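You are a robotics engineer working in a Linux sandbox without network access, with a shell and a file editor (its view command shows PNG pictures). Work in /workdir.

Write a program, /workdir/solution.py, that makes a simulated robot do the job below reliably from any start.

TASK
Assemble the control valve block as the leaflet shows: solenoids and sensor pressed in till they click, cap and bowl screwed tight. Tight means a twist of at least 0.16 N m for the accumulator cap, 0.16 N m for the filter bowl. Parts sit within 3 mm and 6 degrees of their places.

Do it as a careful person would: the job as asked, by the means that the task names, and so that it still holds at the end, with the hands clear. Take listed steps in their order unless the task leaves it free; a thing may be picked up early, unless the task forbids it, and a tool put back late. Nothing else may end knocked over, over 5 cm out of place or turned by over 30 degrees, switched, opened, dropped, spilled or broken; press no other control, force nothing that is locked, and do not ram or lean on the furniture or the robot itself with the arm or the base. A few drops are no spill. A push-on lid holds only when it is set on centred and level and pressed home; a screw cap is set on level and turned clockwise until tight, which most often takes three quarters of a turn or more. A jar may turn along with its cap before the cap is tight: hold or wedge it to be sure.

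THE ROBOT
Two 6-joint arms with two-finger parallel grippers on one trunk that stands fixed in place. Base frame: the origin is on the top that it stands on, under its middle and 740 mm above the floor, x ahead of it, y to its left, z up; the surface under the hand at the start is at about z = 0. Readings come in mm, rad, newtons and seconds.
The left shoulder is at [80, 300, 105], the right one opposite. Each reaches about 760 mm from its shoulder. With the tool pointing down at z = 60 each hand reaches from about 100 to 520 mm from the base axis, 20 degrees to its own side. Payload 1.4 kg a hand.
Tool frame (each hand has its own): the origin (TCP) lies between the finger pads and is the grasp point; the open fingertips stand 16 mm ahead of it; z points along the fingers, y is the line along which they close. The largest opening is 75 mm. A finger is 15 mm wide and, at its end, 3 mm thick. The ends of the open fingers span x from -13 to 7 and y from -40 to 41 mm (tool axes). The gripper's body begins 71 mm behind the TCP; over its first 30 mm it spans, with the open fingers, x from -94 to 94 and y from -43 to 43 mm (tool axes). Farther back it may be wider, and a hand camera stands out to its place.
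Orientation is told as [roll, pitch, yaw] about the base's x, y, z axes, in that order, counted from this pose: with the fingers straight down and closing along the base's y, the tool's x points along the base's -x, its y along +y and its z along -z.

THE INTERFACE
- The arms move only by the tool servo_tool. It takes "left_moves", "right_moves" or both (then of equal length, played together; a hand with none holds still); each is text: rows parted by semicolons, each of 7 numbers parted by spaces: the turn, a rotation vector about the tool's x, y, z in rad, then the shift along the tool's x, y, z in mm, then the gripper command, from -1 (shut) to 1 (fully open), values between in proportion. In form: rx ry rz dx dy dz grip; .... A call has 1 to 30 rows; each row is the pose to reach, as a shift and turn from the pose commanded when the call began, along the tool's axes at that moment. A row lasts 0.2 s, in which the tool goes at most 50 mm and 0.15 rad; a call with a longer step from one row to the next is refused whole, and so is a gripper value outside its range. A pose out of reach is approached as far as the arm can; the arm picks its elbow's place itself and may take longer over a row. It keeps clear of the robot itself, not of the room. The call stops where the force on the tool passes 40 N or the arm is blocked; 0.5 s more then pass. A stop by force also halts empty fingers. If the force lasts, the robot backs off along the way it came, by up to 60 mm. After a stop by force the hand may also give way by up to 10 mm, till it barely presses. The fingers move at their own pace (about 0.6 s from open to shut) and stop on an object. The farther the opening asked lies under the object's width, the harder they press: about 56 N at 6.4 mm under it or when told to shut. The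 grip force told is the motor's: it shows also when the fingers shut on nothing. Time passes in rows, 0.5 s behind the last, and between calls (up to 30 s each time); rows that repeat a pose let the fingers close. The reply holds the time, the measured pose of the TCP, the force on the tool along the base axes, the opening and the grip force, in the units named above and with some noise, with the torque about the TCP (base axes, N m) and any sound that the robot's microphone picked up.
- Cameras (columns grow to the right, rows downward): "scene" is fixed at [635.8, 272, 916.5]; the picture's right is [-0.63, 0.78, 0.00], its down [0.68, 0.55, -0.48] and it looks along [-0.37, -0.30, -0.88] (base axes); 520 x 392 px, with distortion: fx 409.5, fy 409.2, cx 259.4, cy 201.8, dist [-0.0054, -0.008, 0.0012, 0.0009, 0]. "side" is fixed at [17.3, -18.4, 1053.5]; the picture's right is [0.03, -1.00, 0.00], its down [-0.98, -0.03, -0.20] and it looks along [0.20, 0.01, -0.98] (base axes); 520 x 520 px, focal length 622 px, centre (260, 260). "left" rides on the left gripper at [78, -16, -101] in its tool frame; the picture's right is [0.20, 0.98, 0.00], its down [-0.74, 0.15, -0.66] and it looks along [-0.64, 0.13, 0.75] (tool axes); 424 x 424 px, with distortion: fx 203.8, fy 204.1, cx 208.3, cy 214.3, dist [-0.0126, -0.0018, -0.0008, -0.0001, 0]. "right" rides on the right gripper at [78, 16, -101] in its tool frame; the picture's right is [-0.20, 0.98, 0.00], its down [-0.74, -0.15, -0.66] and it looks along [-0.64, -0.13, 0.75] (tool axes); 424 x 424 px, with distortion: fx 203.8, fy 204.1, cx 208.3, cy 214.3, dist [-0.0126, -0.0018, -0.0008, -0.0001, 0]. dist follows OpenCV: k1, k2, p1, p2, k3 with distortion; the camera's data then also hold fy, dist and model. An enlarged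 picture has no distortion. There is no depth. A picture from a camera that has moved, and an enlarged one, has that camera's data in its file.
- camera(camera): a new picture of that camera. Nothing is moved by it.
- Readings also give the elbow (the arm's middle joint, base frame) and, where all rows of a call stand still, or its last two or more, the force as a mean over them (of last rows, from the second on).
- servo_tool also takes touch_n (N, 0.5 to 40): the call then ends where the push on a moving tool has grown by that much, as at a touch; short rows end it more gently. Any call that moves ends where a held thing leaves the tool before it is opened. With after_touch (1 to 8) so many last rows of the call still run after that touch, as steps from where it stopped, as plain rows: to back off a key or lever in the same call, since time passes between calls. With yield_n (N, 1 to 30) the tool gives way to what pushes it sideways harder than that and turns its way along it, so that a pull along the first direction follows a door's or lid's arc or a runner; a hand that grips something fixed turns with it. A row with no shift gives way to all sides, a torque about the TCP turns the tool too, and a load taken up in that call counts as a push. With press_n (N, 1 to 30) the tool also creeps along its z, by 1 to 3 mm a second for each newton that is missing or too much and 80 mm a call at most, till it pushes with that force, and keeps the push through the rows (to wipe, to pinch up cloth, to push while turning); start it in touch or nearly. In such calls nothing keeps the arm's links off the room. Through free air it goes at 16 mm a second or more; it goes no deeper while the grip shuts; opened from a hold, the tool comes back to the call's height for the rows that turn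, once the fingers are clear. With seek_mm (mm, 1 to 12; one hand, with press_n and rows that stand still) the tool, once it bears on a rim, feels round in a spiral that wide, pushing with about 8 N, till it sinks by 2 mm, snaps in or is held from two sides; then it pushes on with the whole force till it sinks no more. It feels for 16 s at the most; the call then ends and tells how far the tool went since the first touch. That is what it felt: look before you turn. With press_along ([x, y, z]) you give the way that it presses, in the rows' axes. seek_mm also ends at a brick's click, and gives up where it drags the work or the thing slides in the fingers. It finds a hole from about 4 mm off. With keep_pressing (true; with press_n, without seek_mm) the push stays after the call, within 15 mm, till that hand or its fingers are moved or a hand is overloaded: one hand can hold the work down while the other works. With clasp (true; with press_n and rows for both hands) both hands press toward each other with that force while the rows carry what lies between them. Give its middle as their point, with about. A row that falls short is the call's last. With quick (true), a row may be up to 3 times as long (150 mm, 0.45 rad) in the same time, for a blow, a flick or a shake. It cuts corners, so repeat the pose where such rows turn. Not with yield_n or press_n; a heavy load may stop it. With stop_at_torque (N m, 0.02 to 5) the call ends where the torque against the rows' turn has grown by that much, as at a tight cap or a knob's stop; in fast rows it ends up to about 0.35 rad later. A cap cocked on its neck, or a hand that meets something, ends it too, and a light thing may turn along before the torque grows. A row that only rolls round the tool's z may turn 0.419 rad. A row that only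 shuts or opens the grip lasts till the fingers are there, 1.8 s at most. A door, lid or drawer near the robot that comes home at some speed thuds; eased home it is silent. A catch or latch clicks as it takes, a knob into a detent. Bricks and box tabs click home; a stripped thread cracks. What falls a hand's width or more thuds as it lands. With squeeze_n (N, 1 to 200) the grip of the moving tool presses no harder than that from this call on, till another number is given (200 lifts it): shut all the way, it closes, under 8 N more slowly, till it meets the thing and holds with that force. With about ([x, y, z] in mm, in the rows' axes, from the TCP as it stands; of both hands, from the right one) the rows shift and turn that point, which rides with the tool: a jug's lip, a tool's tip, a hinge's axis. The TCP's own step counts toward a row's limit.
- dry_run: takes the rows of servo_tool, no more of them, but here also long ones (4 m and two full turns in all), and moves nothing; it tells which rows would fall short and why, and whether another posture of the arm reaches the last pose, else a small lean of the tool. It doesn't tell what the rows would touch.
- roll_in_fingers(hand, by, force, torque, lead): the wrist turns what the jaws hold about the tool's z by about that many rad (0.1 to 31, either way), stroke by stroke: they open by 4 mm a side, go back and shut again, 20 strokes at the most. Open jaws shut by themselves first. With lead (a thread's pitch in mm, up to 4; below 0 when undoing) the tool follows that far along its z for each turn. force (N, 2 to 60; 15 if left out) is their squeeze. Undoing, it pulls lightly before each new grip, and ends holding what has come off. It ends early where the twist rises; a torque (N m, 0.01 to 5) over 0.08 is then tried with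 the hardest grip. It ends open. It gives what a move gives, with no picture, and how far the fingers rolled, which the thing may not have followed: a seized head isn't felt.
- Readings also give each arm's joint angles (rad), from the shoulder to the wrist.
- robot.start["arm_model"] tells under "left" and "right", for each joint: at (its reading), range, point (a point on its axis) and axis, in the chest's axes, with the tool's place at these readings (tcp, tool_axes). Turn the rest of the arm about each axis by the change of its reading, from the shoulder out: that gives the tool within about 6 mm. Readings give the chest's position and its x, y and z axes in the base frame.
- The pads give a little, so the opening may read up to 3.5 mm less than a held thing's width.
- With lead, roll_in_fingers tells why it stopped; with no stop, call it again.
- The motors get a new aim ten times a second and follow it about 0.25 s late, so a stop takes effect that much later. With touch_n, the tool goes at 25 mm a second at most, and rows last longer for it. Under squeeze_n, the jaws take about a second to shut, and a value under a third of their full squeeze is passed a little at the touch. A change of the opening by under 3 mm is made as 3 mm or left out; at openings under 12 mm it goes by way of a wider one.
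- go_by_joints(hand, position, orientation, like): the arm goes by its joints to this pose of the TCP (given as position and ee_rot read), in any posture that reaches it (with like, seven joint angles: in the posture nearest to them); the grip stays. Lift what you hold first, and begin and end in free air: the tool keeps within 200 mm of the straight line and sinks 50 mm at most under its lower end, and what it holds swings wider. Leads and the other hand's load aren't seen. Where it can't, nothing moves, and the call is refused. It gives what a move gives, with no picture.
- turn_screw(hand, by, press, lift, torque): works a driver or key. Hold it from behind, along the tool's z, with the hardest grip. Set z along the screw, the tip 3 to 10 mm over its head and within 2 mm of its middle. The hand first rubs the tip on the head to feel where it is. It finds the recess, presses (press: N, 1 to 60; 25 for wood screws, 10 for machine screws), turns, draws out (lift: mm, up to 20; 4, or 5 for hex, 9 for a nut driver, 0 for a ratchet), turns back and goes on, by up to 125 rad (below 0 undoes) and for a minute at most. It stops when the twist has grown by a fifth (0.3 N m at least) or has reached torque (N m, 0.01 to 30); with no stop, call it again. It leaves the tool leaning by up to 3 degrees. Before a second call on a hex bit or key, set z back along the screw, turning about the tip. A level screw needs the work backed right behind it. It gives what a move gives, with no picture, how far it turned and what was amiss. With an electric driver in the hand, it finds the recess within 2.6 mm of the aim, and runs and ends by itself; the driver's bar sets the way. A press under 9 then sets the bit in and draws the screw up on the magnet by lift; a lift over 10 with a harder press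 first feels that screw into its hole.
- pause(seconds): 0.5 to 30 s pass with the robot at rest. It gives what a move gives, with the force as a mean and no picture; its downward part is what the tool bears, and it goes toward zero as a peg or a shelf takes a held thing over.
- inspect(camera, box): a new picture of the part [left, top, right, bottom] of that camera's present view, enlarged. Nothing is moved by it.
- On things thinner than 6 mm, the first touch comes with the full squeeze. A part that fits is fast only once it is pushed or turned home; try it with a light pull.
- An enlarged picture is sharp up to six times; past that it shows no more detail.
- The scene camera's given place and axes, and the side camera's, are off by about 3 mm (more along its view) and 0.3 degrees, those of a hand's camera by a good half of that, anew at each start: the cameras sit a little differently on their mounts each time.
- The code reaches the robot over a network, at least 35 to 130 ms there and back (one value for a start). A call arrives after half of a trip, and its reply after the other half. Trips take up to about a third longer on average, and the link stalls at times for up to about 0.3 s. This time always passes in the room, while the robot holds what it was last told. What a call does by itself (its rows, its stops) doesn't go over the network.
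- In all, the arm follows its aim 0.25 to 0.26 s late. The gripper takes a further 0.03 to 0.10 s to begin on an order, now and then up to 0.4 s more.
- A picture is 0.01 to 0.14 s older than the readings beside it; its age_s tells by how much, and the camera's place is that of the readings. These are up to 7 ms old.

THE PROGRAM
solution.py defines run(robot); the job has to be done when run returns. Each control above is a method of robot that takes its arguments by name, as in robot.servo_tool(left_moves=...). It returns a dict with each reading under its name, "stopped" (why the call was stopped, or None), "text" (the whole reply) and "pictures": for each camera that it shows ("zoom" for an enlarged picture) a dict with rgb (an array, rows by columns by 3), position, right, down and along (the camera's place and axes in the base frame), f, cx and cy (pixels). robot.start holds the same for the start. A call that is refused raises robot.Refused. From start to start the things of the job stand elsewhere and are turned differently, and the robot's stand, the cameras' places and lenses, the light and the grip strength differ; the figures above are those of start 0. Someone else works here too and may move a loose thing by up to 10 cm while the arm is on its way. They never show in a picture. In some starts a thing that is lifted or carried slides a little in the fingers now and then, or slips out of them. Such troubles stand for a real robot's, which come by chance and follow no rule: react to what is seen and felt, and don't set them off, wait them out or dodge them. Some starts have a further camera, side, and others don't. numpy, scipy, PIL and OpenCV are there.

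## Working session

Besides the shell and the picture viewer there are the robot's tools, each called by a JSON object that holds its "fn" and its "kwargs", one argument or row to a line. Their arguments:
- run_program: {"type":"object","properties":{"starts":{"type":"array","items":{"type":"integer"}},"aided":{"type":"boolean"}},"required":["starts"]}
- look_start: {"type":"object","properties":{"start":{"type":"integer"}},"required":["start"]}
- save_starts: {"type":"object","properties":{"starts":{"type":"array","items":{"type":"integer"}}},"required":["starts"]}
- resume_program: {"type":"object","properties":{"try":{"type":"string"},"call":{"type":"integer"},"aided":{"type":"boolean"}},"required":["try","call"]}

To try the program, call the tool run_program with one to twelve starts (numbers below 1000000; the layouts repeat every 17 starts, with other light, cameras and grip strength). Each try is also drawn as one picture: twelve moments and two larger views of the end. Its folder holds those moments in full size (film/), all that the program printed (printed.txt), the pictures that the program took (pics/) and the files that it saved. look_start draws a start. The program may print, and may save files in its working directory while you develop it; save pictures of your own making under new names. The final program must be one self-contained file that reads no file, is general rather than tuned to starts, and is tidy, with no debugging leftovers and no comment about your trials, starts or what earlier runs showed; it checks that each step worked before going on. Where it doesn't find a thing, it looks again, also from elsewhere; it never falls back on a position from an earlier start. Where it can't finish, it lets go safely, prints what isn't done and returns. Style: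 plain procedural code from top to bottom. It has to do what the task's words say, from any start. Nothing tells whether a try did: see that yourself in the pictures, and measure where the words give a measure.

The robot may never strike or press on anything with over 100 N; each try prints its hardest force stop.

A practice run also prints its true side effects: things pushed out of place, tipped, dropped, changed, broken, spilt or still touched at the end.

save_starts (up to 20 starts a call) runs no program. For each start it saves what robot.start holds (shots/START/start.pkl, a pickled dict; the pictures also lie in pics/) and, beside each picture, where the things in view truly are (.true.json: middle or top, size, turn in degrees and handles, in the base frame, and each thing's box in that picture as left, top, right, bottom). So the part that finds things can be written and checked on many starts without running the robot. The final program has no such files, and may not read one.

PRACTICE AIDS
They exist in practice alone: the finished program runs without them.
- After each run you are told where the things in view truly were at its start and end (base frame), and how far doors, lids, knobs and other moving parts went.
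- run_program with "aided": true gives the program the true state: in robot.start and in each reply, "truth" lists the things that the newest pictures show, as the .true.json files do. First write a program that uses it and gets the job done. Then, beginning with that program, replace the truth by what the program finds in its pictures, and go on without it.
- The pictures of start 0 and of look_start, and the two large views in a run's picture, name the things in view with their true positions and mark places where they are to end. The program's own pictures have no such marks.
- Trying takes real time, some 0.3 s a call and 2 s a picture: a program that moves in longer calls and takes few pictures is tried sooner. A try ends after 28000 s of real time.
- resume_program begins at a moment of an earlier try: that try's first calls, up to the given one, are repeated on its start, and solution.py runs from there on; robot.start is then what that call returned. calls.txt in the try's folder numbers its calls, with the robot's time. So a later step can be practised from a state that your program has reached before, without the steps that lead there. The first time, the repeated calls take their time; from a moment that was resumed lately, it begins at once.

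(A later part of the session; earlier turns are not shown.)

{"fn": "run_program", "kwargs": {
  "starts": [46,57,34,37,39,41,43,48]
}}

```text
start 46: the program ran to its end; ended at 1313 s after 894 calls; force stops 0; side effects: none; picture: runs/023_start46/film.png
truly, at the start (base frame, mm): green valve spool middle [415.0, -155.0, 28.0], turned -47.0 degrees; red valve spool middle [260.0, 175.0, 32.0], turned -90.0 degrees; blue valve spool middle [339.0, 106.0, 28.0], turned -38.0 degrees; yellow valve spool middle [260.0, 135.0, 32.0], turned -90.0 degrees; accumulator piston middle [111.0, 185.0, 17.0], turned 35.0 degrees; filter cartridge middle [459.0, 206.0, 23.0], turned 4.0 degrees; shift solenoid middle [125.0, -168.0, 27.0], turned 163.0 degrees; shift solenoid middle [481.0, -398.0, 27.0], turned -70.0 degrees; shift solenoid middle [169.0, -434.0, 27.0], turned 96.0 degrees; shift solenoid middle [453.0, -234.0, 27.0], turned 59.0 degrees; accumulator cap middle [144.0, 69.0, 14.0], turned 139.0 degrees; filter bowl middle [447.0, 125.0, 26.0], turned 25.0 degrees; pressure sensor middle [251.0, -370.0, 22.0], turned 98.0 degrees; leaflet middle [633.0, -130.0, 133.0], turned -82.0 degrees; small seal box middle [635.0, -570.0, 24.0], turned -92.0 degrees; small seal bin middle [653.0, -570.0, 38.0], turned -91.0 degrees
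truly, at the end (base frame, mm): green valve spool middle [278.0, -69.0, 44.0], turned -22.0 degrees; red valve spool middle [278.0, -123.0, 44.0], turned -118.0 degrees; blue valve spool middle [278.0, -177.0, 44.0], turned -63.0 degrees; yellow valve spool middle [278.0, -231.0, 44.0], turned -138.0 degrees; accumulator piston middle [340.0, -75.0, 61.0], turned 128.0 degrees; filter cartridge middle [340.0, -158.0, 79.0], turned -100.0 degrees; shift solenoid middle [278.0, -69.0, 77.0], turned 169.0 degrees; shift solenoid middle [278.0, -231.0, 77.0], turned 13.0 degrees; shift solenoid middle [278.0, -177.0, 77.0], turned -128.0 degrees; shift solenoid middle [278.0, -123.0, 77.0], turned 89.0 degrees; accumulator cap middle [340.0, -75.0, 70.0], turned 92.0 degrees; filter bowl middle [340.0, -158.0, 82.0], turned 5.0 degrees; pressure sensor middle [340.0, -232.0, 66.0], turned 151.0 degrees; small seal box middle [635.0, -570.0, 24.0], turned -92.0 degrees; small seal bin middle [653.0, -570.0, 38.0], turned -91.0 degrees
Trouble: the left hand is held up
Trouble: the left hand is held up
All parts are fitted.

start 57: the program ran to its end; ended at 737 s after 489 calls; force stops 0; side effects: none; picture: runs/023_start57/film.png
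truly, at the start (base frame, mm): green valve spool middle [373.0, -29.0, 28.0], turned 106.0 degrees; red valve spool middle [210.0, 225.0, 32.0], turned -90.0 degrees; blue valve spool middle [154.0, 59.0, 28.0], turned 123.0 degrees; yellow valve spool middle [210.0, 185.0, 32.0], turned -90.0 degrees; accumulator piston middle [382.0, -189.0, 17.0], turned -16.0 degrees; filter cartridge middle [356.0, 70.0, 23.0], turned 48.0 degrees; shift solenoid middle [213.0, -439.0, 27.0], turned 33.0 degrees; shift solenoid middle [372.0, -107.0, 27.0], turned 106.0 degrees; shift solenoid middle [70.0, -131.0, 27.0], turned 172.0 degrees; shift solenoid middle [223.0, -310.0, 27.0], turned -68.0 degrees; accumulator cap middle [92.0, 79.0, 14.0], turned -29.0 degrees; filter bowl middle [350.0, 185.0, 26.0], turned -160.0 degrees; leaflet middle [563.0, -163.0, 133.0], turned -105.0 degrees; small seal box middle [585.0, -520.0, 24.0], turned -92.0 degrees; small seal bin middle [603.0, -520.0, 38.0], turned -91.0 degrees; small plug box middle [585.0, -650.0, 24.0], turned -90.0 degrees
truly, at the end (base frame, mm): green valve spool middle [373.0, -29.0, 28.0], turned 106.0 degrees; red valve spool middle [210.0, 225.0, 32.0], turned -90.0 degrees; blue valve spool middle [154.0, 59.0, 28.0], turned 123.0 degrees; yellow valve spool middle [210.0, 185.0, 32.0], turned -90.0 degrees; accumulator piston middle [290.0, -25.0, 61.0], turned 15.0 degrees; shift solenoid middle [213.0, -439.0, 27.0], turned 33.0 degrees; shift solenoid middle [372.0, -107.0, 27.0], turned 106.0 degrees; shift solenoid middle [70.0, -131.0, 27.0], turned 172.0 degrees; shift solenoid middle [223.0, -310.0, 27.0], turned -68.0 degrees; accumulator cap middle [290.0, -25.0, 70.0], turned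 60.0 degrees; filter bowl middle [290.0, -108.0, 82.0], turned 161.0 degrees; pressure sensor middle [127.0, -250.0, 22.0], turned 3.0 degrees; small seal box middle [585.0, -520.0, 24.0], turned -92.0 degrees; small seal bin middle [603.0, -520.0, 38.0], turned -91.0 degrees; small plug box middle [585.0, -650.0, 24.0], turned -90.0 degrees; small plug bin middle [603.0, -650.0, 38.0], turned -89.0 degrees
Trouble: the sensor cannot be reached
Trouble: the sensor cannot be reached
Trouble: the sensor cannot be reached
Trouble: the sensor cannot be reached
Trouble: the sensor cannot be reached
Trouble: the sensor cannot be reached
Not done: sensor, green, red, blue, yellow, solenoid, solenoid, solenoid, solenoid

start 34: the program ran to its end; ended at 1162 s after 827 calls; force stops 0; side effects: none; picture: runs/023_start34/film.png
truly, at the start (base frame, mm): green valve spool middle [445.0, -72.0, 28.0], turned -124.0 degrees; red valve spool middle [260.0, 275.0, 32.0], turned -90.0 degrees; blue valve spool middle [406.0, 82.0, 28.0], turned 60.0 degrees; yellow valve spool middle [260.0, 235.0, 32.0], turned -90.0 degrees; accumulator piston middle [483.0, 157.0, 17.0], turned 163.0 degrees; filter cartridge middle [176.0, 47.0, 23.0], turned -176.0 degrees; shift solenoid middle [175.0, -48.0, 27.0], turned 51.0 degrees; shift solenoid middle [431.0, -131.0, 27.0], turned -118.0 degrees; shift solenoid middle [339.0, -286.0, 27.0], turned -105.0 degrees; shift solenoid middle [433.0, -258.0, 27.0], turned 65.0 degrees; accumulator cap middle [478.0, 267.0, 14.0], turned -172.0 degrees; filter bowl middle [369.0, 154.0, 26.0], turned -75.0 degrees; pressure sensor middle [108.0, -24.0, 22.0], turned -28.0 degrees; leaflet middle [595.0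, -125.0, 133.0], turned -87.0 degrees; small seal box middle [635.0, -470.0, 24.0], turned -92.0 degrees; small seal bin middle [653.0, -470.0, 38.0], turned -91.0 degrees
truly, at the end (base frame, mm): green valve spool middle [278.0, 31.0, 44.0], turned -106.0 degrees; red valve spool middle [278.0, -23.0, 44.0], turned -155.0 degrees; blue valve spool middle [278.0, -77.0, 44.0], turned 40.0 degrees; yellow valve spool middle [278.0, -131.0, 44.0], turned -136.0 degrees; accumulator piston middle [340.0, 25.0, 61.0], turned 137.0 degrees; filter cartridge middle [340.0, -58.0, 79.0], turned 154.0 degrees; shift solenoid middle [278.0, 31.0, 77.0], turned 73.0 degrees; shift solenoid middle [278.0, -23.0, 77.0], turned -143.0 degrees; shift solenoid middle [278.0, -77.0, 77.0], turned -55.0 degrees; shift solenoid middle [278.0, -131.0, 77.0], turned 96.0 degrees; accumulator cap middle [340.0, 25.0, 70.0], turned 148.0 degrees; filter bowl middle [340.0, -58.0, 82.0], turned -102.0 degrees; pressure sensor middle [340.0, -132.0, 66.0], turned -143.0 degrees; small seal box middle [635.0, -470.0, 24.0], turned -92.0 degrees; small plug box middle [635.0, -600.0, 24.0], turned -90.0 degrees; small seal bin middle [653.0, -470.0, 38.0], turned -91.0 degrees
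All parts are fitted.

start 37: the program ran to its end; ended at 1266 s after 926 calls; force stops 0; side effects: none; picture: runs/023_start37/film.png
truly, at the start (base frame, mm): green valve spool middle [143.0, 198.0, 28.0], turned -107.0 degrees; red valve spool middle [260.0, 475.0, 32.0], turned -90.0 degrees; blue valve spool middle [324.0, 368.0, 28.0], turned 77.0 degrees; yellow valve spool middle [260.0, 435.0, 32.0], turned -90.0 degrees; accumulator piston middle [387.0, 553.0, 17.0], turned 36.0 degrees; filter cartridge middle [186.0, 184.0, 23.0], turned -162.0 degrees; shift solenoid middle [208.0, -140.0, 27.0], turned -77.0 degrees; shift solenoid middle [400.0, 181.0, 27.0], turned 122.0 degrees; shift solenoid middle [305.0, -65.0, 27.0], turned -124.0 degrees; shift solenoid middle [221.0, -50.0, 27.0], turned 155.0 degrees; accumulator cap middle [465.0, 152.0, 14.0], turned 60.0 degrees; filter bowl middle [559.0, 492.0, 26.0], turned -144.0 degrees; pressure sensor middle [446.0, -119.0, 22.0], turned -78.0 degrees; small seal box middle [635.0, -270.0, 24.0], turned -92.0 degrees; small plug box middle [635.0, -400.0, 24.0], turned -90.0 degrees; small seal bin middle [653.0, -270.0, 38.0], turned -91.0 degrees
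truly, at the end (base frame, mm): green valve spool middle [278.0, 231.0, 44.0], turned -106.0 degrees; red valve spool middle [278.0, 177.0, 44.0], turned -177.0 degrees; blue valve spool middle [278.0, 123.0, 44.0], turned 15.0 degrees; yellow valve spool middle [278.0, 69.0, 44.0], turned -169.0 degrees; accumulator piston middle [340.0, 225.0, 61.0], turned -16.0 degrees; filter cartridge middle [340.0, 142.0, 79.0], turned -174.0 degrees; shift solenoid middle [278.0, 69.0, 77.0], turned -79.0 degrees; shift solenoid middle [278.0, 231.0, 77.0], turned 114.0 degrees; shift solenoid middle [278.0, 123.0, 77.0], turned -93.0 degrees; shift solenoid middle [278.0, 177.0, 77.0], turned -57.0 degrees; accumulator cap middle [340.0, 225.0, 70.0], turned 66.0 degrees; filter bowl middle [340.0, 142.0, 82.0], turned 167.0 degrees; pressure sensor middle [340.0, 68.0, 66.0], turned -44.0 degrees; small plug box middle [635.0, -400.0, 24.0], turned -90.0 degrees; small plug bin middle [653.0, -400.0, 38.0], turned -89.0 degrees
Trouble: the solenoid slipped out of the fingers
Trouble: the solenoid slipped out of the fingers
All parts are fitted.

start 39: the program ran to its end; ended at 1149 s after 823 calls; force stops 0; side effects: none; picture: runs/023_start39/film.png
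truly, at the start (base frame, mm): green valve spool middle [463.0, 122.0, 28.0], turned 116.0 degrees; red valve spool middle [260.0, 375.0, 32.0], turned -90.0 degrees; blue valve spool middle [411.0, 189.0, 28.0], turned -116.0 degrees; yellow valve spool middle [260.0, 335.0, 32.0], turned -90.0 degrees; accumulator piston middle [360.0, 487.0, 17.0], turned -111.0 degrees; filter cartridge middle [463.0, 344.0, 23.0], turned -76.0 degrees; shift solenoid middle [253.0, -192.0, 27.0], turned -65.0 degrees; shift solenoid middle [212.0, 91.0, 27.0], turned -57.0 degrees; shift solenoid middle [314.0, -189.0, 27.0], turned 168.0 degrees; shift solenoid middle [474.0, -15.0, 27.0], turned 69.0 degrees; accumulator cap middle [183.0, 180.0, 14.0], turned 30.0 degrees; filter bowl middle [300.0, 213.0, 26.0], turned 103.0 degrees; pressure sensor middle [399.0, 6.0, 22.0], turned 135.0 degrees; small seal box middle [635.0, -370.0, 24.0], turned -92.0 degrees; small seal bin middle [653.0, -370.0, 38.0], turned -91.0 degrees; leaflet middle [634.0, 71.0, 133.0], turned -94.0 degrees
truly, at the end (base frame, mm): green valve spool middle [278.0, 131.0, 44.0], turned 110.0 degrees; red valve spool middle [278.0, 77.0, 44.0], turned -146.0 degrees; blue valve spool middle [278.0, 23.0, 44.0], turned -150.0 degrees; yellow valve spool middle [278.0, -31.0, 44.0], turned -157.0 degrees; accumulator piston middle [340.0, 125.0, 61.0], turned -177.0 degrees; shift solenoid middle [278.0, -31.0, 77.0], turned -26.0 degrees; shift solenoid middle [278.0, 131.0, 77.0], turned -93.0 degrees; shift solenoid middle [278.0, 23.0, 77.0], turned -152.0 degrees; shift solenoid middle [278.0, 77.0, 77.0], turned 87.0 degrees; accumulator cap middle [340.0, 125.0, 70.0], turned 17.0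 degrees; filter bowl middle [340.0, 42.0, 82.0], turned 149.0 degrees; pressure sensor middle [340.0, -32.0, 66.0], turned 83.0 degrees; small plug box middle [635.0, -500.0, 24.0], turned -90.0 degrees; small seal box middle [635.0, -370.0, 24.0], turned -92.0 degrees; small plug bin middle [653.0, -500.0, 38.0], turned -89.0 degrees; small seal bin middle [653.0, -370.0, 38.0], turned -91.0 degrees
All parts are fitted.

start 41: the program ran to its end; ended at 1134 s after 821 calls; force stops 0; side effects: none; picture: runs/023_start41/film.png
truly, at the start (base frame, mm): green valve spool middle [435.0, 216.0, 28.0], turned -65.0 degrees; red valve spool middle [260.0, 275.0, 32.0], turned -90.0 degrees; blue valve spool middle [204.0, 29.0, 28.0], turned 45.0 degrees; yellow valve spool middle [260.0, 235.0, 32.0], turned -90.0 degrees; accumulator piston middle [444.0, 270.0, 17.0], turned -45.0 degrees; filter cartridge middle [377.0, 196.0, 23.0], turned -10.0 degrees; shift solenoid middle [415.0, -136.0, 27.0], turned -84.0 degrees; shift solenoid middle [150.0, -225.0, 27.0], turned -65.0 degrees; shift solenoid middle [325.0, -348.0, 27.0], turned 128.0 degrees; shift solenoid middle [489.0, -358.0, 27.0], turned 175.0 degrees; accumulator cap middle [142.0, 52.0, 14.0], turned 13.0 degrees; filter bowl middle [440.0, -37.0, 26.0], turned 22.0 degrees; pressure sensor middle [460.0, -218.0, 22.0], turned -88.0 degrees; leaflet middle [610.0, -89.0, 133.0], turned -90.0 degrees; small seal box middle [635.0, -470.0, 24.0], turned -92.0 degrees; small seal bin middle [653.0, -470.0, 38.0], turned -91.0 degrees
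truly, at the end (base frame, mm): green valve spool middle [278.0, 31.0, 44.0], turned -103.0 degrees; red valve spool middle [278.0, -23.0, 44.0], turned -156.0 degrees; blue valve spool middle [278.0, -77.0, 44.0], turned 8.0 degrees; yellow valve spool middle [278.0, -131.0, 44.0], turned -145.0 degrees; accumulator piston middle [340.0, 25.0, 61.0], turned -145.0 degrees; filter cartridge middle [340.0, -58.0, 79.0], turned -53.0 degrees; shift solenoid middle [278.0, 31.0, 77.0], turned -35.0 degrees; shift solenoid middle [278.0, -23.0, 77.0], turned 44.0 degrees; shift solenoid middle [278.0, -77.0, 77.0], turned -166.0 degrees; shift solenoid middle [278.0, -131.0, 77.0], turned -113.0 degrees; accumulator cap middle [340.0, 25.0, 70.0], turned 25.0 degrees; filter bowl middle [340.0, -58.0, 82.0], turned 11.0 degrees; pressure sensor middle [340.0, -132.0, 66.0], turned -68.0 degrees; small seal box middle [635.0, -470.0, 24.0], turned -92.0 degrees; small plug box middle [635.0, -600.0, 24.0], turned -90.0 degrees; small seal bin middle [653.0, -470.0, 38.0], turned -91.0 degrees
All parts are fitted.

start 43: the program ran to its end; ended at 1105 s after 822 calls; force stops 0; side effects: none; picture: runs/023_start43/film.png
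truly, at the start (base frame, mm): green valve spool middle [140.0, 223.0, 28.0], turned 79.0 degrees; red valve spool middle [260.0, 375.0, 32.0], turned -90.0 degrees; blue valve spool middle [225.0, 84.0, 28.0], turned -107.0 degrees; yellow valve spool middle [260.0, 335.0, 32.0], turned -90.0 degrees; accumulator piston middle [448.0, 189.0, 17.0], turned -99.0 degrees; filter cartridge middle [456.0, 287.0, 23.0], turned -133.0 degrees; shift solenoid middle [160.0, -253.0, 27.0], turned -26.0 degrees; shift solenoid middle [137.0, -40.0, 27.0], turned 101.0 degrees; shift solenoid middle [188.0, 20.0, 27.0], turned 94.0 degrees; shift solenoid middle [334.0, -196.0, 27.0], turned -64.0 degrees; accumulator cap middle [356.0, 262.0, 14.0], turned 24.0 degrees; filter bowl middle [470.0, 97.0, 26.0], turned -157.0 degrees; pressure sensor middle [378.0, -319.0, 22.0], turned -16.0 degrees; small seal box middle [635.0, -370.0, 24.0], turned -92.0 degrees; small seal bin middle [653.0, -370.0, 38.0], turned -91.0 degrees; small plug box middle [635.0, -500.0, 24.0], turned -90.0 degrees
truly, at the end (base frame, mm): green valve spool middle [278.0, 131.0, 44.0], turned 43.0 degrees; red valve spool middle [278.0, 77.0, 44.0], turned -157.0 degrees; blue valve spool middle [278.0, 23.0, 44.0], turned -157.0 degrees; yellow valve spool middle [278.0, -31.0, 44.0], turned -156.0 degrees; accumulator piston middle [340.0, 125.0, 61.0], turned -114.0 degrees; filter cartridge middle [340.0, 42.0, 79.0], turned -174.0 degrees; shift solenoid middle [278.0, -31.0, 77.0], turned -53.0 degrees; shift solenoid middle [278.0, 77.0, 77.0], turned 97.0 degrees; shift solenoid middle [278.0, 131.0, 77.0], turned 122.0 degrees; shift solenoid middle [278.0, 23.0, 77.0], turned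 -29.0 degrees; accumulator cap middle [340.0, 125.0, 70.0], turned -1.0 degrees; filter bowl middle [340.0, 42.0, 82.0], turned -148.0 degrees; pressure sensor middle [340.0, -32.0, 66.0], turned 22.0 degrees; small plug box middle [635.0, -500.0, 24.0], turned -90.0 degrees; small seal box middle [635.0, -370.0, 24.0], turned -92.0 degrees; small plug bin middle [653.0, -500.0, 38.0], turned -89.0 degrees
All parts are fitted.

start 48: the program ran to its end; ended at 1225 s after 862 calls; force stops 0; side effects: none; picture: runs/023_start48/film.png
truly, at the start (base frame, mm): green valve spool middle [420.0, 149.0, 28.0], turned 129.0 degrees; red valve spool middle [260.0, 275.0, 32.0], turned -90.0 degrees; blue valve spool middle [333.0, 316.0, 28.0], turned 156.0 degrees; yellow valve spool middle [260.0, 235.0, 32.0], turned -90.0 degrees; accumulator piston middle [417.0, -133.0, 17.0], turned 2.0 degrees; filter cartridge middle [245.0, 330.0, 23.0], turned 67.0 degrees; shift solenoid middle [260.0, -295.0, 27.0], turned -24.0 degrees; shift solenoid middle [491.0, -84.0, 27.0], turned -91.0 degrees; shift solenoid middle [168.0, -200.0, 27.0], turned -150.0 degrees; shift solenoid middle [413.0, -325.0, 27.0], turned 131.0 degrees; accumulator cap middle [428.0, 74.0, 14.0], turned -9.0 degrees; filter bowl middle [96.0, -77.0, 26.0], turned 57.0 degrees; pressure sensor middle [302.0, -194.0, 22.0], turned -54.0 degrees; small seal box middle [635.0, -470.0, 24.0], turned -92.0 degrees; small seal bin middle [653.0, -470.0, 38.0], turned -91.0 degrees; leaflet middle [637.0, -41.0, 133.0], turned -86.0 degrees
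truly, at the end (base frame, mm): green valve spool middle [278.0, 31.0, 44.0], turned 101.0 degrees; red valve spool middle [278.0, -23.0, 44.0], turned -154.0 degrees; blue valve spool middle [278.0, -77.0, 44.0], turned 94.0 degrees; yellow valve spool middle [278.0, -131.0, 44.0], turned -138.0 degrees; accumulator piston middle [340.0, 25.0, 61.0], turned 43.0 degrees; filter cartridge middle [340.0, -58.0, 79.0], turned 75.0 degrees; shift solenoid middle [278.0, -77.0, 77.0], turned 45.0 degrees; shift solenoid middle [278.0, 31.0, 77.0], turned -69.0 degrees; shift solenoid middle [278.0, -23.0, 77.0], turned -99.0 degrees; shift solenoid middle [278.0, -131.0, 77.0], turned -102.0 degrees; accumulator cap middle [340.0, 25.0, 70.0], turned -1.0 degrees; filter bowl middle [340.0, -58.0, 82.0], turned -17.0 degrees; pressure sensor middle [340.0, -132.0, 66.0], turned -107.0 degrees; small seal box middle [635.0, -470.0, 24.0], turned -92.0 degrees; small plug box middle [635.0, -600.0, 24.0], turned -90.0 degrees; small seal bin middle [653.0, -470.0, 38.0], turned -91.0 degrees
Trouble: the cap is not where it was
All parts are fitted.
```

```bash
cd /workdir; grep -n "=====\|TROUBLE\|!!\|dry\|STALL" runs/023_start57/notes.txt | cut -c1-260 | head -80
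```

```text
17:62 ===== piston right [0.33 0.15 2.04 0.59 1.57 0.  ] []
45:98 ===== cap left [ 1.31 -0.15  2.35  0.89  1.2  -1.45] []
163:260 ===== cartridge right [0.91 0.64 1.33 0.81 1.68 0.3 ] []
188:293 ===== bowl left [0.38 0.02 2.15 0.59 1.58 0.  ] []
312:457    dry 18 8 right hand would fall short: row 18, 19, 20, 21, 22, 23, 24, 25, 26 (row 18: the arm would meet the robot's body; short by 16.0 mm and 0.052 rad; no clear posture reaches the last pose from here; it d
313:458    dry 18 8 right hand would fall short: row 18, 19, 20, 21, 22, 23, 24, 25, 26 (row 18: the arm would meet the robot's body; short by 16.0 mm and 0.052 rad; no clear posture reaches the last pose from here; it d
314:458 TROUBLE the sensor cannot be reached
317:464 TROUBLE the sensor cannot be reached
320:469 TROUBLE the sensor cannot be reached
323:474 TROUBLE the sensor cannot be reached
326:479 TROUBLE the sensor cannot be reached
329:486    dry 18 8 right hand would fall short: row 18, 19 (row 18: the arm would meet the robot's body; short by 9.0 mm and 0.035 rad; another posture of the arm reaches the last pose)
330:486 TROUBLE the sensor cannot be reached
```

```bash
cd /workdir && grep -n "=====\|TROUBLE\|!!\|dry\|STALL" runs/023_start46/notes.txt | cut -c1-260 | head -40; echo; grep -n "=====\|TROUBLE\|!!\|dry\|STALL" runs/023_start37/notes.txt | cut -c1-260 | tail -32
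```

```text
17:61 ===== piston left [ 1.44 -0.62  2.6   1.17  1.95  1.56] []
21:66    !! None True  37.8 [0.5 0.5 0.9]
24:69    !! None True  37.8 [ 0.8 -0.8  0.2]
26:70    !! None True  37.8 [0.  0.1 0. ]
27:70 TROUBLE the left hand is held up
30:76 ===== piston left [ 1.04 -0.63  2.6   1.16  1.21 -1.54] []
59:113 ===== cap right [ 1.38  0.29  1.89  0.59  1.52 -0.15] []
176:269 ===== cartridge left [0.23 0.22 1.97 0.45 1.57 0.  ] []
193:290 TROUBLE the left hand is held up
206:309 ===== cartridge right [ 1.23 -0.2   2.37  0.6   1.57 -0.  ] []
234:346 ===== bowl right [ 0.86  0.78  1.17  0.57  1.58 -0.  ] []
359:509 ===== sensor right [-0.32 -0.48  2.53  0.73  1.69  0.32] []
388:540    !! None False heard: snap 16.4 [-5.3 -2.  18.9]
393:550 ===== green right [ 0.41  0.49  1.5   1.06  1.57 -0.  ] []
426:592 ===== red right [1.2  0.8  0.99 0.98 1.57 0.  ] []
462:637 ===== blue right [ 1.    0.67  1.22  0.88  1.57 -0.  ] []
497:681 ===== yellow right [ 1.17  0.62  1.29  0.86  1.57 -0.  ] []
529:720 ===== solenoid right [ 1.31 -0.68  2.63  0.91  1.81  0.68] []
560:753    !! None False heard: snap 27.7 [-3.6 -3.1 17.4]
565:763 ===== solenoid right [ 0.15  0.31  1.82  0.67  1.4  -0.45] []
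597:797    !! None False heard: snap 27.7 [-3.9 -4.3 15.9]
602:807 ===== solenoid right [-0.77 -0.73  2.67  0.78  1.85  0.55] []
633:840    !! None False heard: snap 27.7 [-6.3 -5.5 18.8]
638:850 ===== solenoid right [-0.23  0.42  1.68  0.67  1.57  0.  ] []
673:887    !! None False heard: snap 27.3 [-2.8 -2.4 20.5]

17:53 ===== piston left [-0.65  0.39  1.71  0.67  1.57 -0.  ] []
44:87 ===== cap left [ 0.36  0.58  1.45  0.86  1.57 -0.  ] []
158:239 ===== cartridge left [ 0.81 -0.54  2.57  0.79  1.75  0.49] []
180:268 ===== bowl left [-0.37  0.75  1.17  0.72  1.57 -0.  ] []
301:428 ===== sensor right [ 0.43  0.45  1.63  0.69  1.57 -0.  ] []
337:466    !! None False heard: snap 16.6 [-1.9 -2.4 13. ]
342:477 ===== green left [ 1.   -0.73  2.57  1.02  1.81  0.68] []
375:517 ===== red left [-0.68 -0.17  2.26  0.7   1.69  0.31] []
405:554 ===== blue left [-0.25 -0.14  2.25  0.66  1.57 -0.  ] []
435:591 ===== yellow left [-0.58 -0.28  2.34  0.71  1.57 -0.  ] []
468:631 ===== solenoid left [0.31 0.56 1.47 1.12 1.57 0.27] []
496:661    !! None False heard: snap 27.2 [ 1.5 -1.8 13.8]
501:673 ===== solenoid left [1.14 0.31 1.84 0.63 1.57 0.  ] []
511:686    !! stopped in row 4 (left hand): the held thing left the tool; the commanded pose is now the measured one True  0.0 [-0.1 -0.6  0.7]
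512:686 TROUBLE the solenoid slipped out of the fingers
518:706    dry 17 8 left hand would fall short: row 17, 18, 19, 20, 21, 22, 23, 24, 25 (row 17: joint 4 at its end (1 is at the shoulder); short by 30.0 mm and 5.794 rad; another posture of the arm reaches the last pose)
519:708 ===== solenoid right [ 1.06 -0.09  2.51 -0.03  1.81  0.25] [1, (array([145. ,  97.9,   0. ]), np.float64(-1.1102230246251565e-15))]
542:737 ===== solenoid left [ 0.91 -0.54  2.72  0.47  1.05 -0.75] [0, (array([460.  , 168.06,   0.  ]), np.float64(1.7999999999999978))]
563:765 ===== solenoid left [ 0.27  0.48  1.59  0.81  1.31 -0.75] []
595:799    !! None False heard: snap 27.4 [-2.   1.4 18.1]
600:810 ===== solenoid right [ 0.69  0.06  2.16  0.47  1.33 -0.46] []
609:821    !! stopped in row 4 (right hand): the held thing left the tool; the commanded pose is now the measured one False  0.0 [-0.9 -1.3 -0.7]
610:821 TROUBLE the solenoid slipped out of the fingers
615:839 ===== solenoid right [0.81 0.02 2.2  0.44 1.74 0.31] []
650:876    !! None False heard: snap 27.4 [-0.8 -3.4 12.5]
655:887 ===== solenoid left [1.24 0.6  1.4  0.77 1.57 0.  ] []
685:919    !! None False heard: snap 27.4 [-2.   3.3 16.8]
```

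```bash
cd /workdir && sed -n 500,562p runs/023_start37/notes.txt | cut -c1-220; sed -n 600,618p runs/023_start37/notes.txt | cut -c1-220
```

```text
671 measure solenoid moved [-0.15  0.24 -1.07] at [224.35 -52.22  25.43] [-0. -0.  1.] share 0.94 253
673 ===== solenoid left [1.14 0.31 1.84 0.63 1.57 0.  ] []
675 shift solenoid merit 0.62 [ 0.  -1.5  0. ]
676 measure solenoid moved [-0.57  0.47  0.52] at [223.79 -53.25  25.95] [-0.  0.  1.] share 0.90 245
677    settle [ 1.46 -0.7  -0.84 -0.3  -0.04  0.19]
678    settle [ 0.55 -0.9   0.06  0.1   0.05 -0.07]
680 shift solenoid merit 0.55 [1.5 0.  0. ]
681 measure solenoid moved [-0.51  0.68  0.65] at [224.77 -52.57  26.61] [-0.  0.  1.] share 0.87 248
682    settle [-0.01 -0.54 -0.73  0.05  0.03  0.04]
683 width 27.4
685 hold change [-0.56 -0.8  -0.48] [ 0.03 -0.16 -0.01] share 0.88 172 w 27.4
686    !! stopped in row 4 (left hand): the held thing left the tool; the commanded pose is now the measured one True  0.0 [-0.1 -0.6  0.7]
686 TROUBLE the solenoid slipped out of the fingers
701 search solenoid [253.8   -3.05 105.09] 135 6
701    candidate solenoid merit 0.22 [253.   -16.11  14.25] [0.71 0.71 0.  ]
703 shift solenoid merit 0.37 [-1.5 -3.   0. ]
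704 measure solenoid moved [ 0.64  0.99 -0.51] at [252.14 -18.12  13.74] [0.75 0.66 0.01] share 0.78 241
704    other [252.87 -17.22  12.22] [0.75 0.66 0.03] share 0.80 244
706    dry 17 8 left hand would fall short: row 17, 18, 19, 20, 21, 22, 23, 24, 25 (row 17: joint 4 at its end (1 is at the shoulder); short by 30.0 mm and 5.794 rad; another posture of the arm reaches the last pose)
708 ===== solenoid right [ 1.06 -0.09  2.51 -0.03  1.81  0.25] [1, (array([145. ,  97.9,   0. ]), np.float64(-1.1102230246251565e-15))]
710 shift solenoid merit 0.42 [1.5 1.5 0. ]
711 measure solenoid moved [-0.45  0.56 -0.79] at [253.19 -16.06  12.95] [0.74 0.67 0.02] share 0.75 222
711    other [253.73 -15.53  12.45] [0.75 0.66 0.04] share 0.76 225
712    settle [ 1.64 -0.84 -3.02 -0.47 -0.01 -0.17]
713    settle [ 0.66  0.43  0.96  0.06  0.25 -0.11]
715 shift solenoid merit 0.32 [3.  1.5 0. ]
716 measure solenoid moved [0.43 0.26 0.47] at [256.62 -14.3   13.41] [0.74 0.67 0.02] share 0.90 259
717    settle [-0.24 -0.15 -0.31 -0.16  0.19  0.05]
718 width 27.2
720 hold change [ 0.48 -0.82 -0.44] [-0.2   0.09 -0.2 ] share 0.85 162 w 27.2
722 hold change [ 0.09 -0.53 -0.25] [ 0.12 -0.26  0.12] share 0.83 161 w 27.2
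723    settle [ 0.56  4.18  4.79  1.21 -0.14  0.01]
724    settle [ 0.02  0.71  1.81  0.29 -0.12  0.01]
724    lower [-0.02 -0.71 -1.81] lag 0.0 [-0.5  0.9 -0.2]
725    lower [-0.5   0.81 -3.43] lag 2.4 [-0.2  0.1 -0.3]
726    lower [-0.85  0.63 -6.43] lag 3.4 [0.3 0.5 0.3]
727    lower [ -0.36   0.17 -11.33] lag 2.5 [-0.9  0.5 -0.4]
728    lower [  0.45   2.28 -12.23] lag 5.6 [ 0.1 -0.1  0. ]
729    lower [  1.35   4.18 -12.63] lag 9.2 [0.6 0.2 2.2]
729 set down [141.2   71.73  12.61] [0.21 0.98 0.02]
735 shift solenoid merit 0.37 [-9. -3.  0.]
736 measure solenoid moved [-0.53 -0.94 -0.76] at [137.2   93.69  13.  ] [0.21 0.98 0.  ] share 0.98 282
737 ===== solenoid left [ 0.91 -0.54  2.72  0.47  1.05 -0.75] [0, (array([460.  , 168.06,   0.  ]), np.float64(1.7999999999999978))]
739 shift solenoid merit 0.48 [0. 0. 0.]
740 measure solenoid moved [ 0.09 -0.56  0.44] at [137.29  93.13  13.45] [ 0.21  0.98 -0.  ] share 0.90 241
741    settle [-0.15 -0.03 -0.63  0.09 -0.18  0.01]
743 shift solenoid merit 0.39 [ 0.  -1.5  0. ]
744 measure solenoid moved [-0.17  1.49  0.52] at [137.12  93.12  13.96] [ 0.21  0.98 -0.01] share 0.97 234
745    settle [ 0.13  0.04  0.18  0.15  0.19 -0.11]
746 width 27.2
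748 hold change [ 0.23  0.08 -0.31] [-0.19 -0.06 -0.22] share 0.97 171 w 27.2
751 hold change [0.67 0.47 0.34] [0.1  0.25 0.12] share 0.99 174 w 27.2
752    settle [ 0.62 -0.83  5.33 -1.27 -0.37  0.23]
753    settle [ 0.45 -0.1   0.53 -0.03 -0.25  0.03]
753    lower [-0.45  0.1  -0.53] lag 0.0 [ 0.1  0.7 -1.2]
754    lower [ 1.36 -0.   -1.71] lag 2.8 [-0.3  0.1 -0.7]
755    lower [ 0.81  0.   -5.42] lag 3.1 [ 0.3  0.2 -0.6]
756    lower [ 0.46  0.11 -9.82] lag 2.7 [-0.1  0.5 -0.9]
757    lower [  0.68  -0.2  -11.33] lag 5.2 [-1.3  0.   1.5]
758    lower [  0.79  -0.71 -11.72] lag 8.8 [ 0.2 -0.8  0.9]
758 set down [461.31 173.6    1.22] [-0.02 -0.09  1.  ]
763 shift solenoid merit 0.55 [1.5 0.  0. ]
764 measure solenoid moved [-0.14  0.84 -0.41] at [462.19 171.98  26.09] [-0. -0.  1.] share 0.92 249
810 ===== solenoid right [ 0.69  0.06  2.16  0.47  1.33 -0.46] []
812 shift solenoid merit 0.57 [1.5 1.5 0. ]
813 measure solenoid moved [-1.09 -1.47  0.63] at [308.66 -66.02  26.34] [-0.01 -0.    1.  ] share 0.91 252
814    settle [-0.46 -3.5  -2.52 -1.41 -0.07 -0.12]
815    settle [-0.   -1.01 -0.56 -0.13  0.3   0.17]
817 shift solenoid merit 0.45 [0.  1.5 0. ]
818 measure solenoid moved [-0.76 -1.64  0.5 ] at [307.9  -66.16  26.85] [-0. -0.  1.] share 0.89 252
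819    settle [-0.38 -0.08 -0.25  0.18  0.2  -0.11]
820 width 27.4
821    !! stopped in row 4 (right hand): the held thing left the tool; the commanded pose is now the measured one False  0.0 [-0.9 -1.3 -0.7]
821 TROUBLE the solenoid slipped out of the fingers
834 search solenoid [307.32 -65.48  60.37] 135 5
834    candidate solenoid merit 0.56 [304.   -69.96  26.5 ] [0. 0. 1.]
837 shift solenoid merit 0.59 [0.  1.5 0. ]
838 measure solenoid moved [-0.28  0.06 -0.7 ] at [303.72 -68.4   25.8 ] [-0.  0.  1.] share 0.94 252
839 ===== solenoid right [0.81 0.02 2.2  0.44 1.74 0.31] []
841 shift solenoid merit 0.62 [1.5 0.  0. ]
842 measure solenoid moved [-0.84 -0.2   0.27] at [304.38 -68.6   26.07] [-0.01  0.    1.  ] share 0.91 256
843    settle [ 0.43  0.1  -0.42 -0.12 -0.21  0.15]
```

```bash
cd /workdir && sed -n 15,32p runs/023_start46/notes.txt | cut -c1-220; sed -n 174,208p runs/023_start46/notes.txt | cut -c1-220; echo; sed -n 1,17p runs/023_start57/notes.txt | cut -c1-200; sed -n 306,332p runs/023_start57/notes.txt | cut -c1-320
```

```text
59 shift piston merit 0.47 [1.5 4.5 0. ]
60 measure piston moved [ 0.68 -1.57 -1.73] at [ 99.18 189.55  15.27] [-0.   -0.01  1.  ] share 0.89 244
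61 ===== piston left [ 1.44 -0.62  2.6   1.17  1.95  1.56] []
63 shift piston merit 0.40 [ 0. -3.  0.]
64 measure piston moved [ 0.3  -0.5   0.88] at [ 99.48 186.05  16.15] [-0.01  0.    1.  ] share 0.91 237
65    settle [-0.15  0.04  0.46 -0.17 -0.1  -0.09]
66    !! None True  37.8 [0.5 0.5 0.9]
67 shift piston merit 0.37 [0. 0. 0.]
68 measure piston moved [-0.23 -0.06 -0.01] at [ 99.24 185.99  16.13] [-0.01  0.01  1.  ] share 0.93 238
69    !! None True  37.8 [ 0.8 -0.8  0.2]
69    settle [ -0.02   0.15 -17.71  -0.32  -0.13  -0.07]
70    !! None True  37.8 [0.  0.1 0. ]
70 TROUBLE the left hand is held up
74 shift piston merit 0.46 [1.5 4.5 0. ]
75 measure piston moved [-1.13 -1.06 -0.87] at [ 99.61 189.43  15.26] [-0.01 -0.    1.  ] share 0.89 243
76 ===== piston left [ 1.04 -0.63  2.6   1.16  1.21 -1.54] []
78 shift piston merit 0.51 [ 0.  -1.5  0. ]
79 measure piston moved [-0.2  -0.05  0.53] at [ 99.41 187.88  15.79] [-0.01 -0.    1.  ] share 0.95 252
267 shift cartridge merit 0.63 [ 0.  -1.5  0. ]
268 measure cartridge moved [-0.8  -0.5   0.08] at [444.2  208.61  22.58] [ 0. -0.  1.] share 0.89 220
269 ===== cartridge left [0.23 0.22 1.97 0.45 1.57 0.  ] []
271 shift cartridge merit 0.64 [1.5 0.  0. ]
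272 measure cartridge moved [-0.86  0.31  0.73] at [444.84 208.92  23.31] [ 0. -0.  1.] share 0.98 231
273    settle [ 0.13  1.6  -1.49  0.09  0.28 -0.07]
274    settle [-0.44 -0.59  1.53  0.04  0.11 -0.1 ]
276 shift cartridge merit 0.51 [1.5 0.  0. ]
277 measure cartridge moved [-1.32  0.22 -0.1 ] at [445.02 209.14  23.21] [-0. -0.  1.] share 0.94 212
278    settle [ 0.31  0.28 -0.95  0.27 -0.09  0.21]
279 width 26.5
281 hold change [ 0.29 -0.59 -0.05] [ 0.15 -0.06 -0.08] share 0.94 133 w 26.5
284 hold change [-0.63 -1.02 -0.71] [-0.04 -0.07  0.02] share 0.90 126 w 26.5
284 regard [ 0.03 -0.36 -0.62  0.03  0.04  0.  ]
285    settle [-0.11  0.06  2.45 -0.33 -0.07 -0.32]
287 hold change [0.12 0.96 0.23] [-0.01  0.04  0.  ] share 0.89 125 w 26.5
287 regard [ 0.48 -0.09 -0.13 -0.01 -0.01  0.04]
288    settle [ 0.89 -0.47  2.56 -0.27 -0.36  0.19]
289    settle [-0.89  0.01  1.33  0.11  0.09  0.21]
290 TROUBLE the left hand is held up
294 hold change [1.16 0.49 0.64] [-0.03  0.21  0.02] share 0.91 131 w 26.5
295    settle [-0.27  0.41 -1.96  0.25  0.11 -0.01]
295    lower [ 0.27 -0.41  1.96] lag 2.0 [-0.6  0.2  0.6]
296    lower [-0.03 -0.42 -2.41] lag 1.6 [ 0.2 -0.4  0. ]
297    lower [-0.08 -0.12 -5.4 ] lag 2.6 [ 0.6 -0.8  0.3]
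298    lower [ 0.55 -0.11 -9.19] lag 2.8 [-0.9 -0.8 -0.1]
299    lower [  0.25  -0.6  -13.29] lag 2.7 [-0.2  0.1  0.2]
300    lower [ -0.1   -1.63 -14.01] lag 6.0 [-0.1 -0.2  1.1]
301    lower [  0.01  -2.66 -14.42] lag 9.6 [-0.1  1.5  3.7]
301 set down [145.22 -59.89  -2.27] [-0.01  0.02  1.  ]
307 shift cartridge merit 0.63 [ 0.  -1.5  0. ]
308 measure cartridge moved [ 0.39  0.7  -0.76] at [145.44 -60.3   21.74] [ 0. -0.  1.] share 0.94 234
309 ===== cartridge right [ 1.23 -0.2   2.37  0.6   1.57 -0.  ] []
311 shift cartridge merit 0.64 [0. 0. 0.]
312 measure cartridge moved [ 0.   -0.39 -0.03] at [145.44 -60.68  21.71] [0. 0. 1.] share 0.95 228

57    spotted bowl [352.   186.21   0.  ] 0.64
57    spotted cartridge [358.    69.21   0.  ] 0.60
57    spotted solenoid [ 220.   -437.79    0.  ] 0.52
57    spotted blue [157.    60.21   0.  ] 0.52
57    spotted cap [94.   78.21  0.  ] 0.51
57    spotted solenoid [ 229.   -308.79    0.  ] 0.49
57    spotted green [376.   -29.79   0.  ] 0.47
57    spotted solenoid [  73.   -131.79    0.  ] 0.47
57    spotted red [211.   225.21   0.  ] 0.47
57    spotted solenoid [ 376.   -104.79    0.  ] 0.47
57    spotted sensor [ 130.   -248.79    0.  ] 0.44
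57    spotted piston [ 385.   -188.79    0.  ] 0.40
57    spotted yellow [211.   186.21   0.  ] 0.40
57 block [262.21 -99.79   0.01] 72
60 shift piston merit 0.42 [-1.5  0.   0. ]
61 measure piston moved [ 1.14  1.26 -1.23] at [ 384.64 -187.53   15.77] [0. 0. 1.] share 0.86 235
62 ===== piston right [0.33 0.15 2.04 0.59 1.57 0.  ] []
444    turn -1.30 [  0.02   0.36  -1.37 -31.54] 0.34 [ 0.  -0.5  1.8] 44.0
445    turn -1.34 [  0.24   0.35  -1.44 -35.22] 0.28 [2.1 0.4 1. ] 44.0
446    turn -1.38 [  0.19   0.43  -1.48 -54.92] 0.53 [2.9 0.8 2.3] 44.0
450 seat bowl [-0.21  0.4   0.87] [0.06 0.14] share 0.96 181
454 shift sensor merit 0.38 [ 1.5 -1.5  0. ]
455 measure sensor moved [-1.03  0.23  0.38] at [ 130.47 -250.06   22.38] [0. 0. 1.] share 0.94 205
457    dry 18 8 right hand would fall short: row 18, 19, 20, 21, 22, 23, 24, 25, 26 (row 18: the arm would meet the robot's body; short by 16.0 mm and 0.052 rad; no clear posture reaches the last pose from here; it d
458    dry 18 8 right hand would fall short: row 18, 19, 20, 21, 22, 23, 24, 25, 26 (row 18: the arm would meet the robot's body; short by 16.0 mm and 0.052 rad; no clear posture reaches the last pose from here; it d
458 TROUBLE the sensor cannot be reached
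463 shift sensor merit 0.41 [0. 0. 0.]
464 measure sensor moved [0.11 0.25 0.19] at [ 130.59 -249.81   22.57] [0. 0. 1.] share 0.93 204
464 TROUBLE the sensor cannot be reached
468 shift sensor merit 0.38 [1.5 0.  0. ]
469 measure sensor moved [-0.97 -0.03 -0.16] at [ 131.12 -249.84   22.4 ] [0. 0. 1.] share 0.94 206
469 TROUBLE the sensor cannot be reached
473 shift sensor merit 0.38 [0. 0. 0.]
474 measure sensor moved [0.44 0.08 0.38] at [ 131.57 -249.75   22.78] [0.   0.01 1.  ] share 0.92 202
474 TROUBLE the sensor cannot be reached
478 shift sensor merit 0.37 [0. 0. 0.]
479 measure sensor moved [-0.48 -0.42  0.05] at [ 131.08 -250.17   22.84] [0.   0.01 1.  ] share 0.93 204
479 TROUBLE the sensor cannot be reached
483 shift sensor merit 0.37 [0.  1.5 0. ]
484 measure sensor moved [ 0.57 -0.28 -0.84] at [ 131.66 -248.96   22.  ] [0.   0.01 1.  ] share 0.93 204
486    dry 18 8 right hand would fall short: row 18, 19 (row 18: the arm would meet the robot's body; short by 9.0 mm and 0.035 rad; another posture of the arm reaches the last pose)
486 TROUBLE the sensor cannot be reached
```

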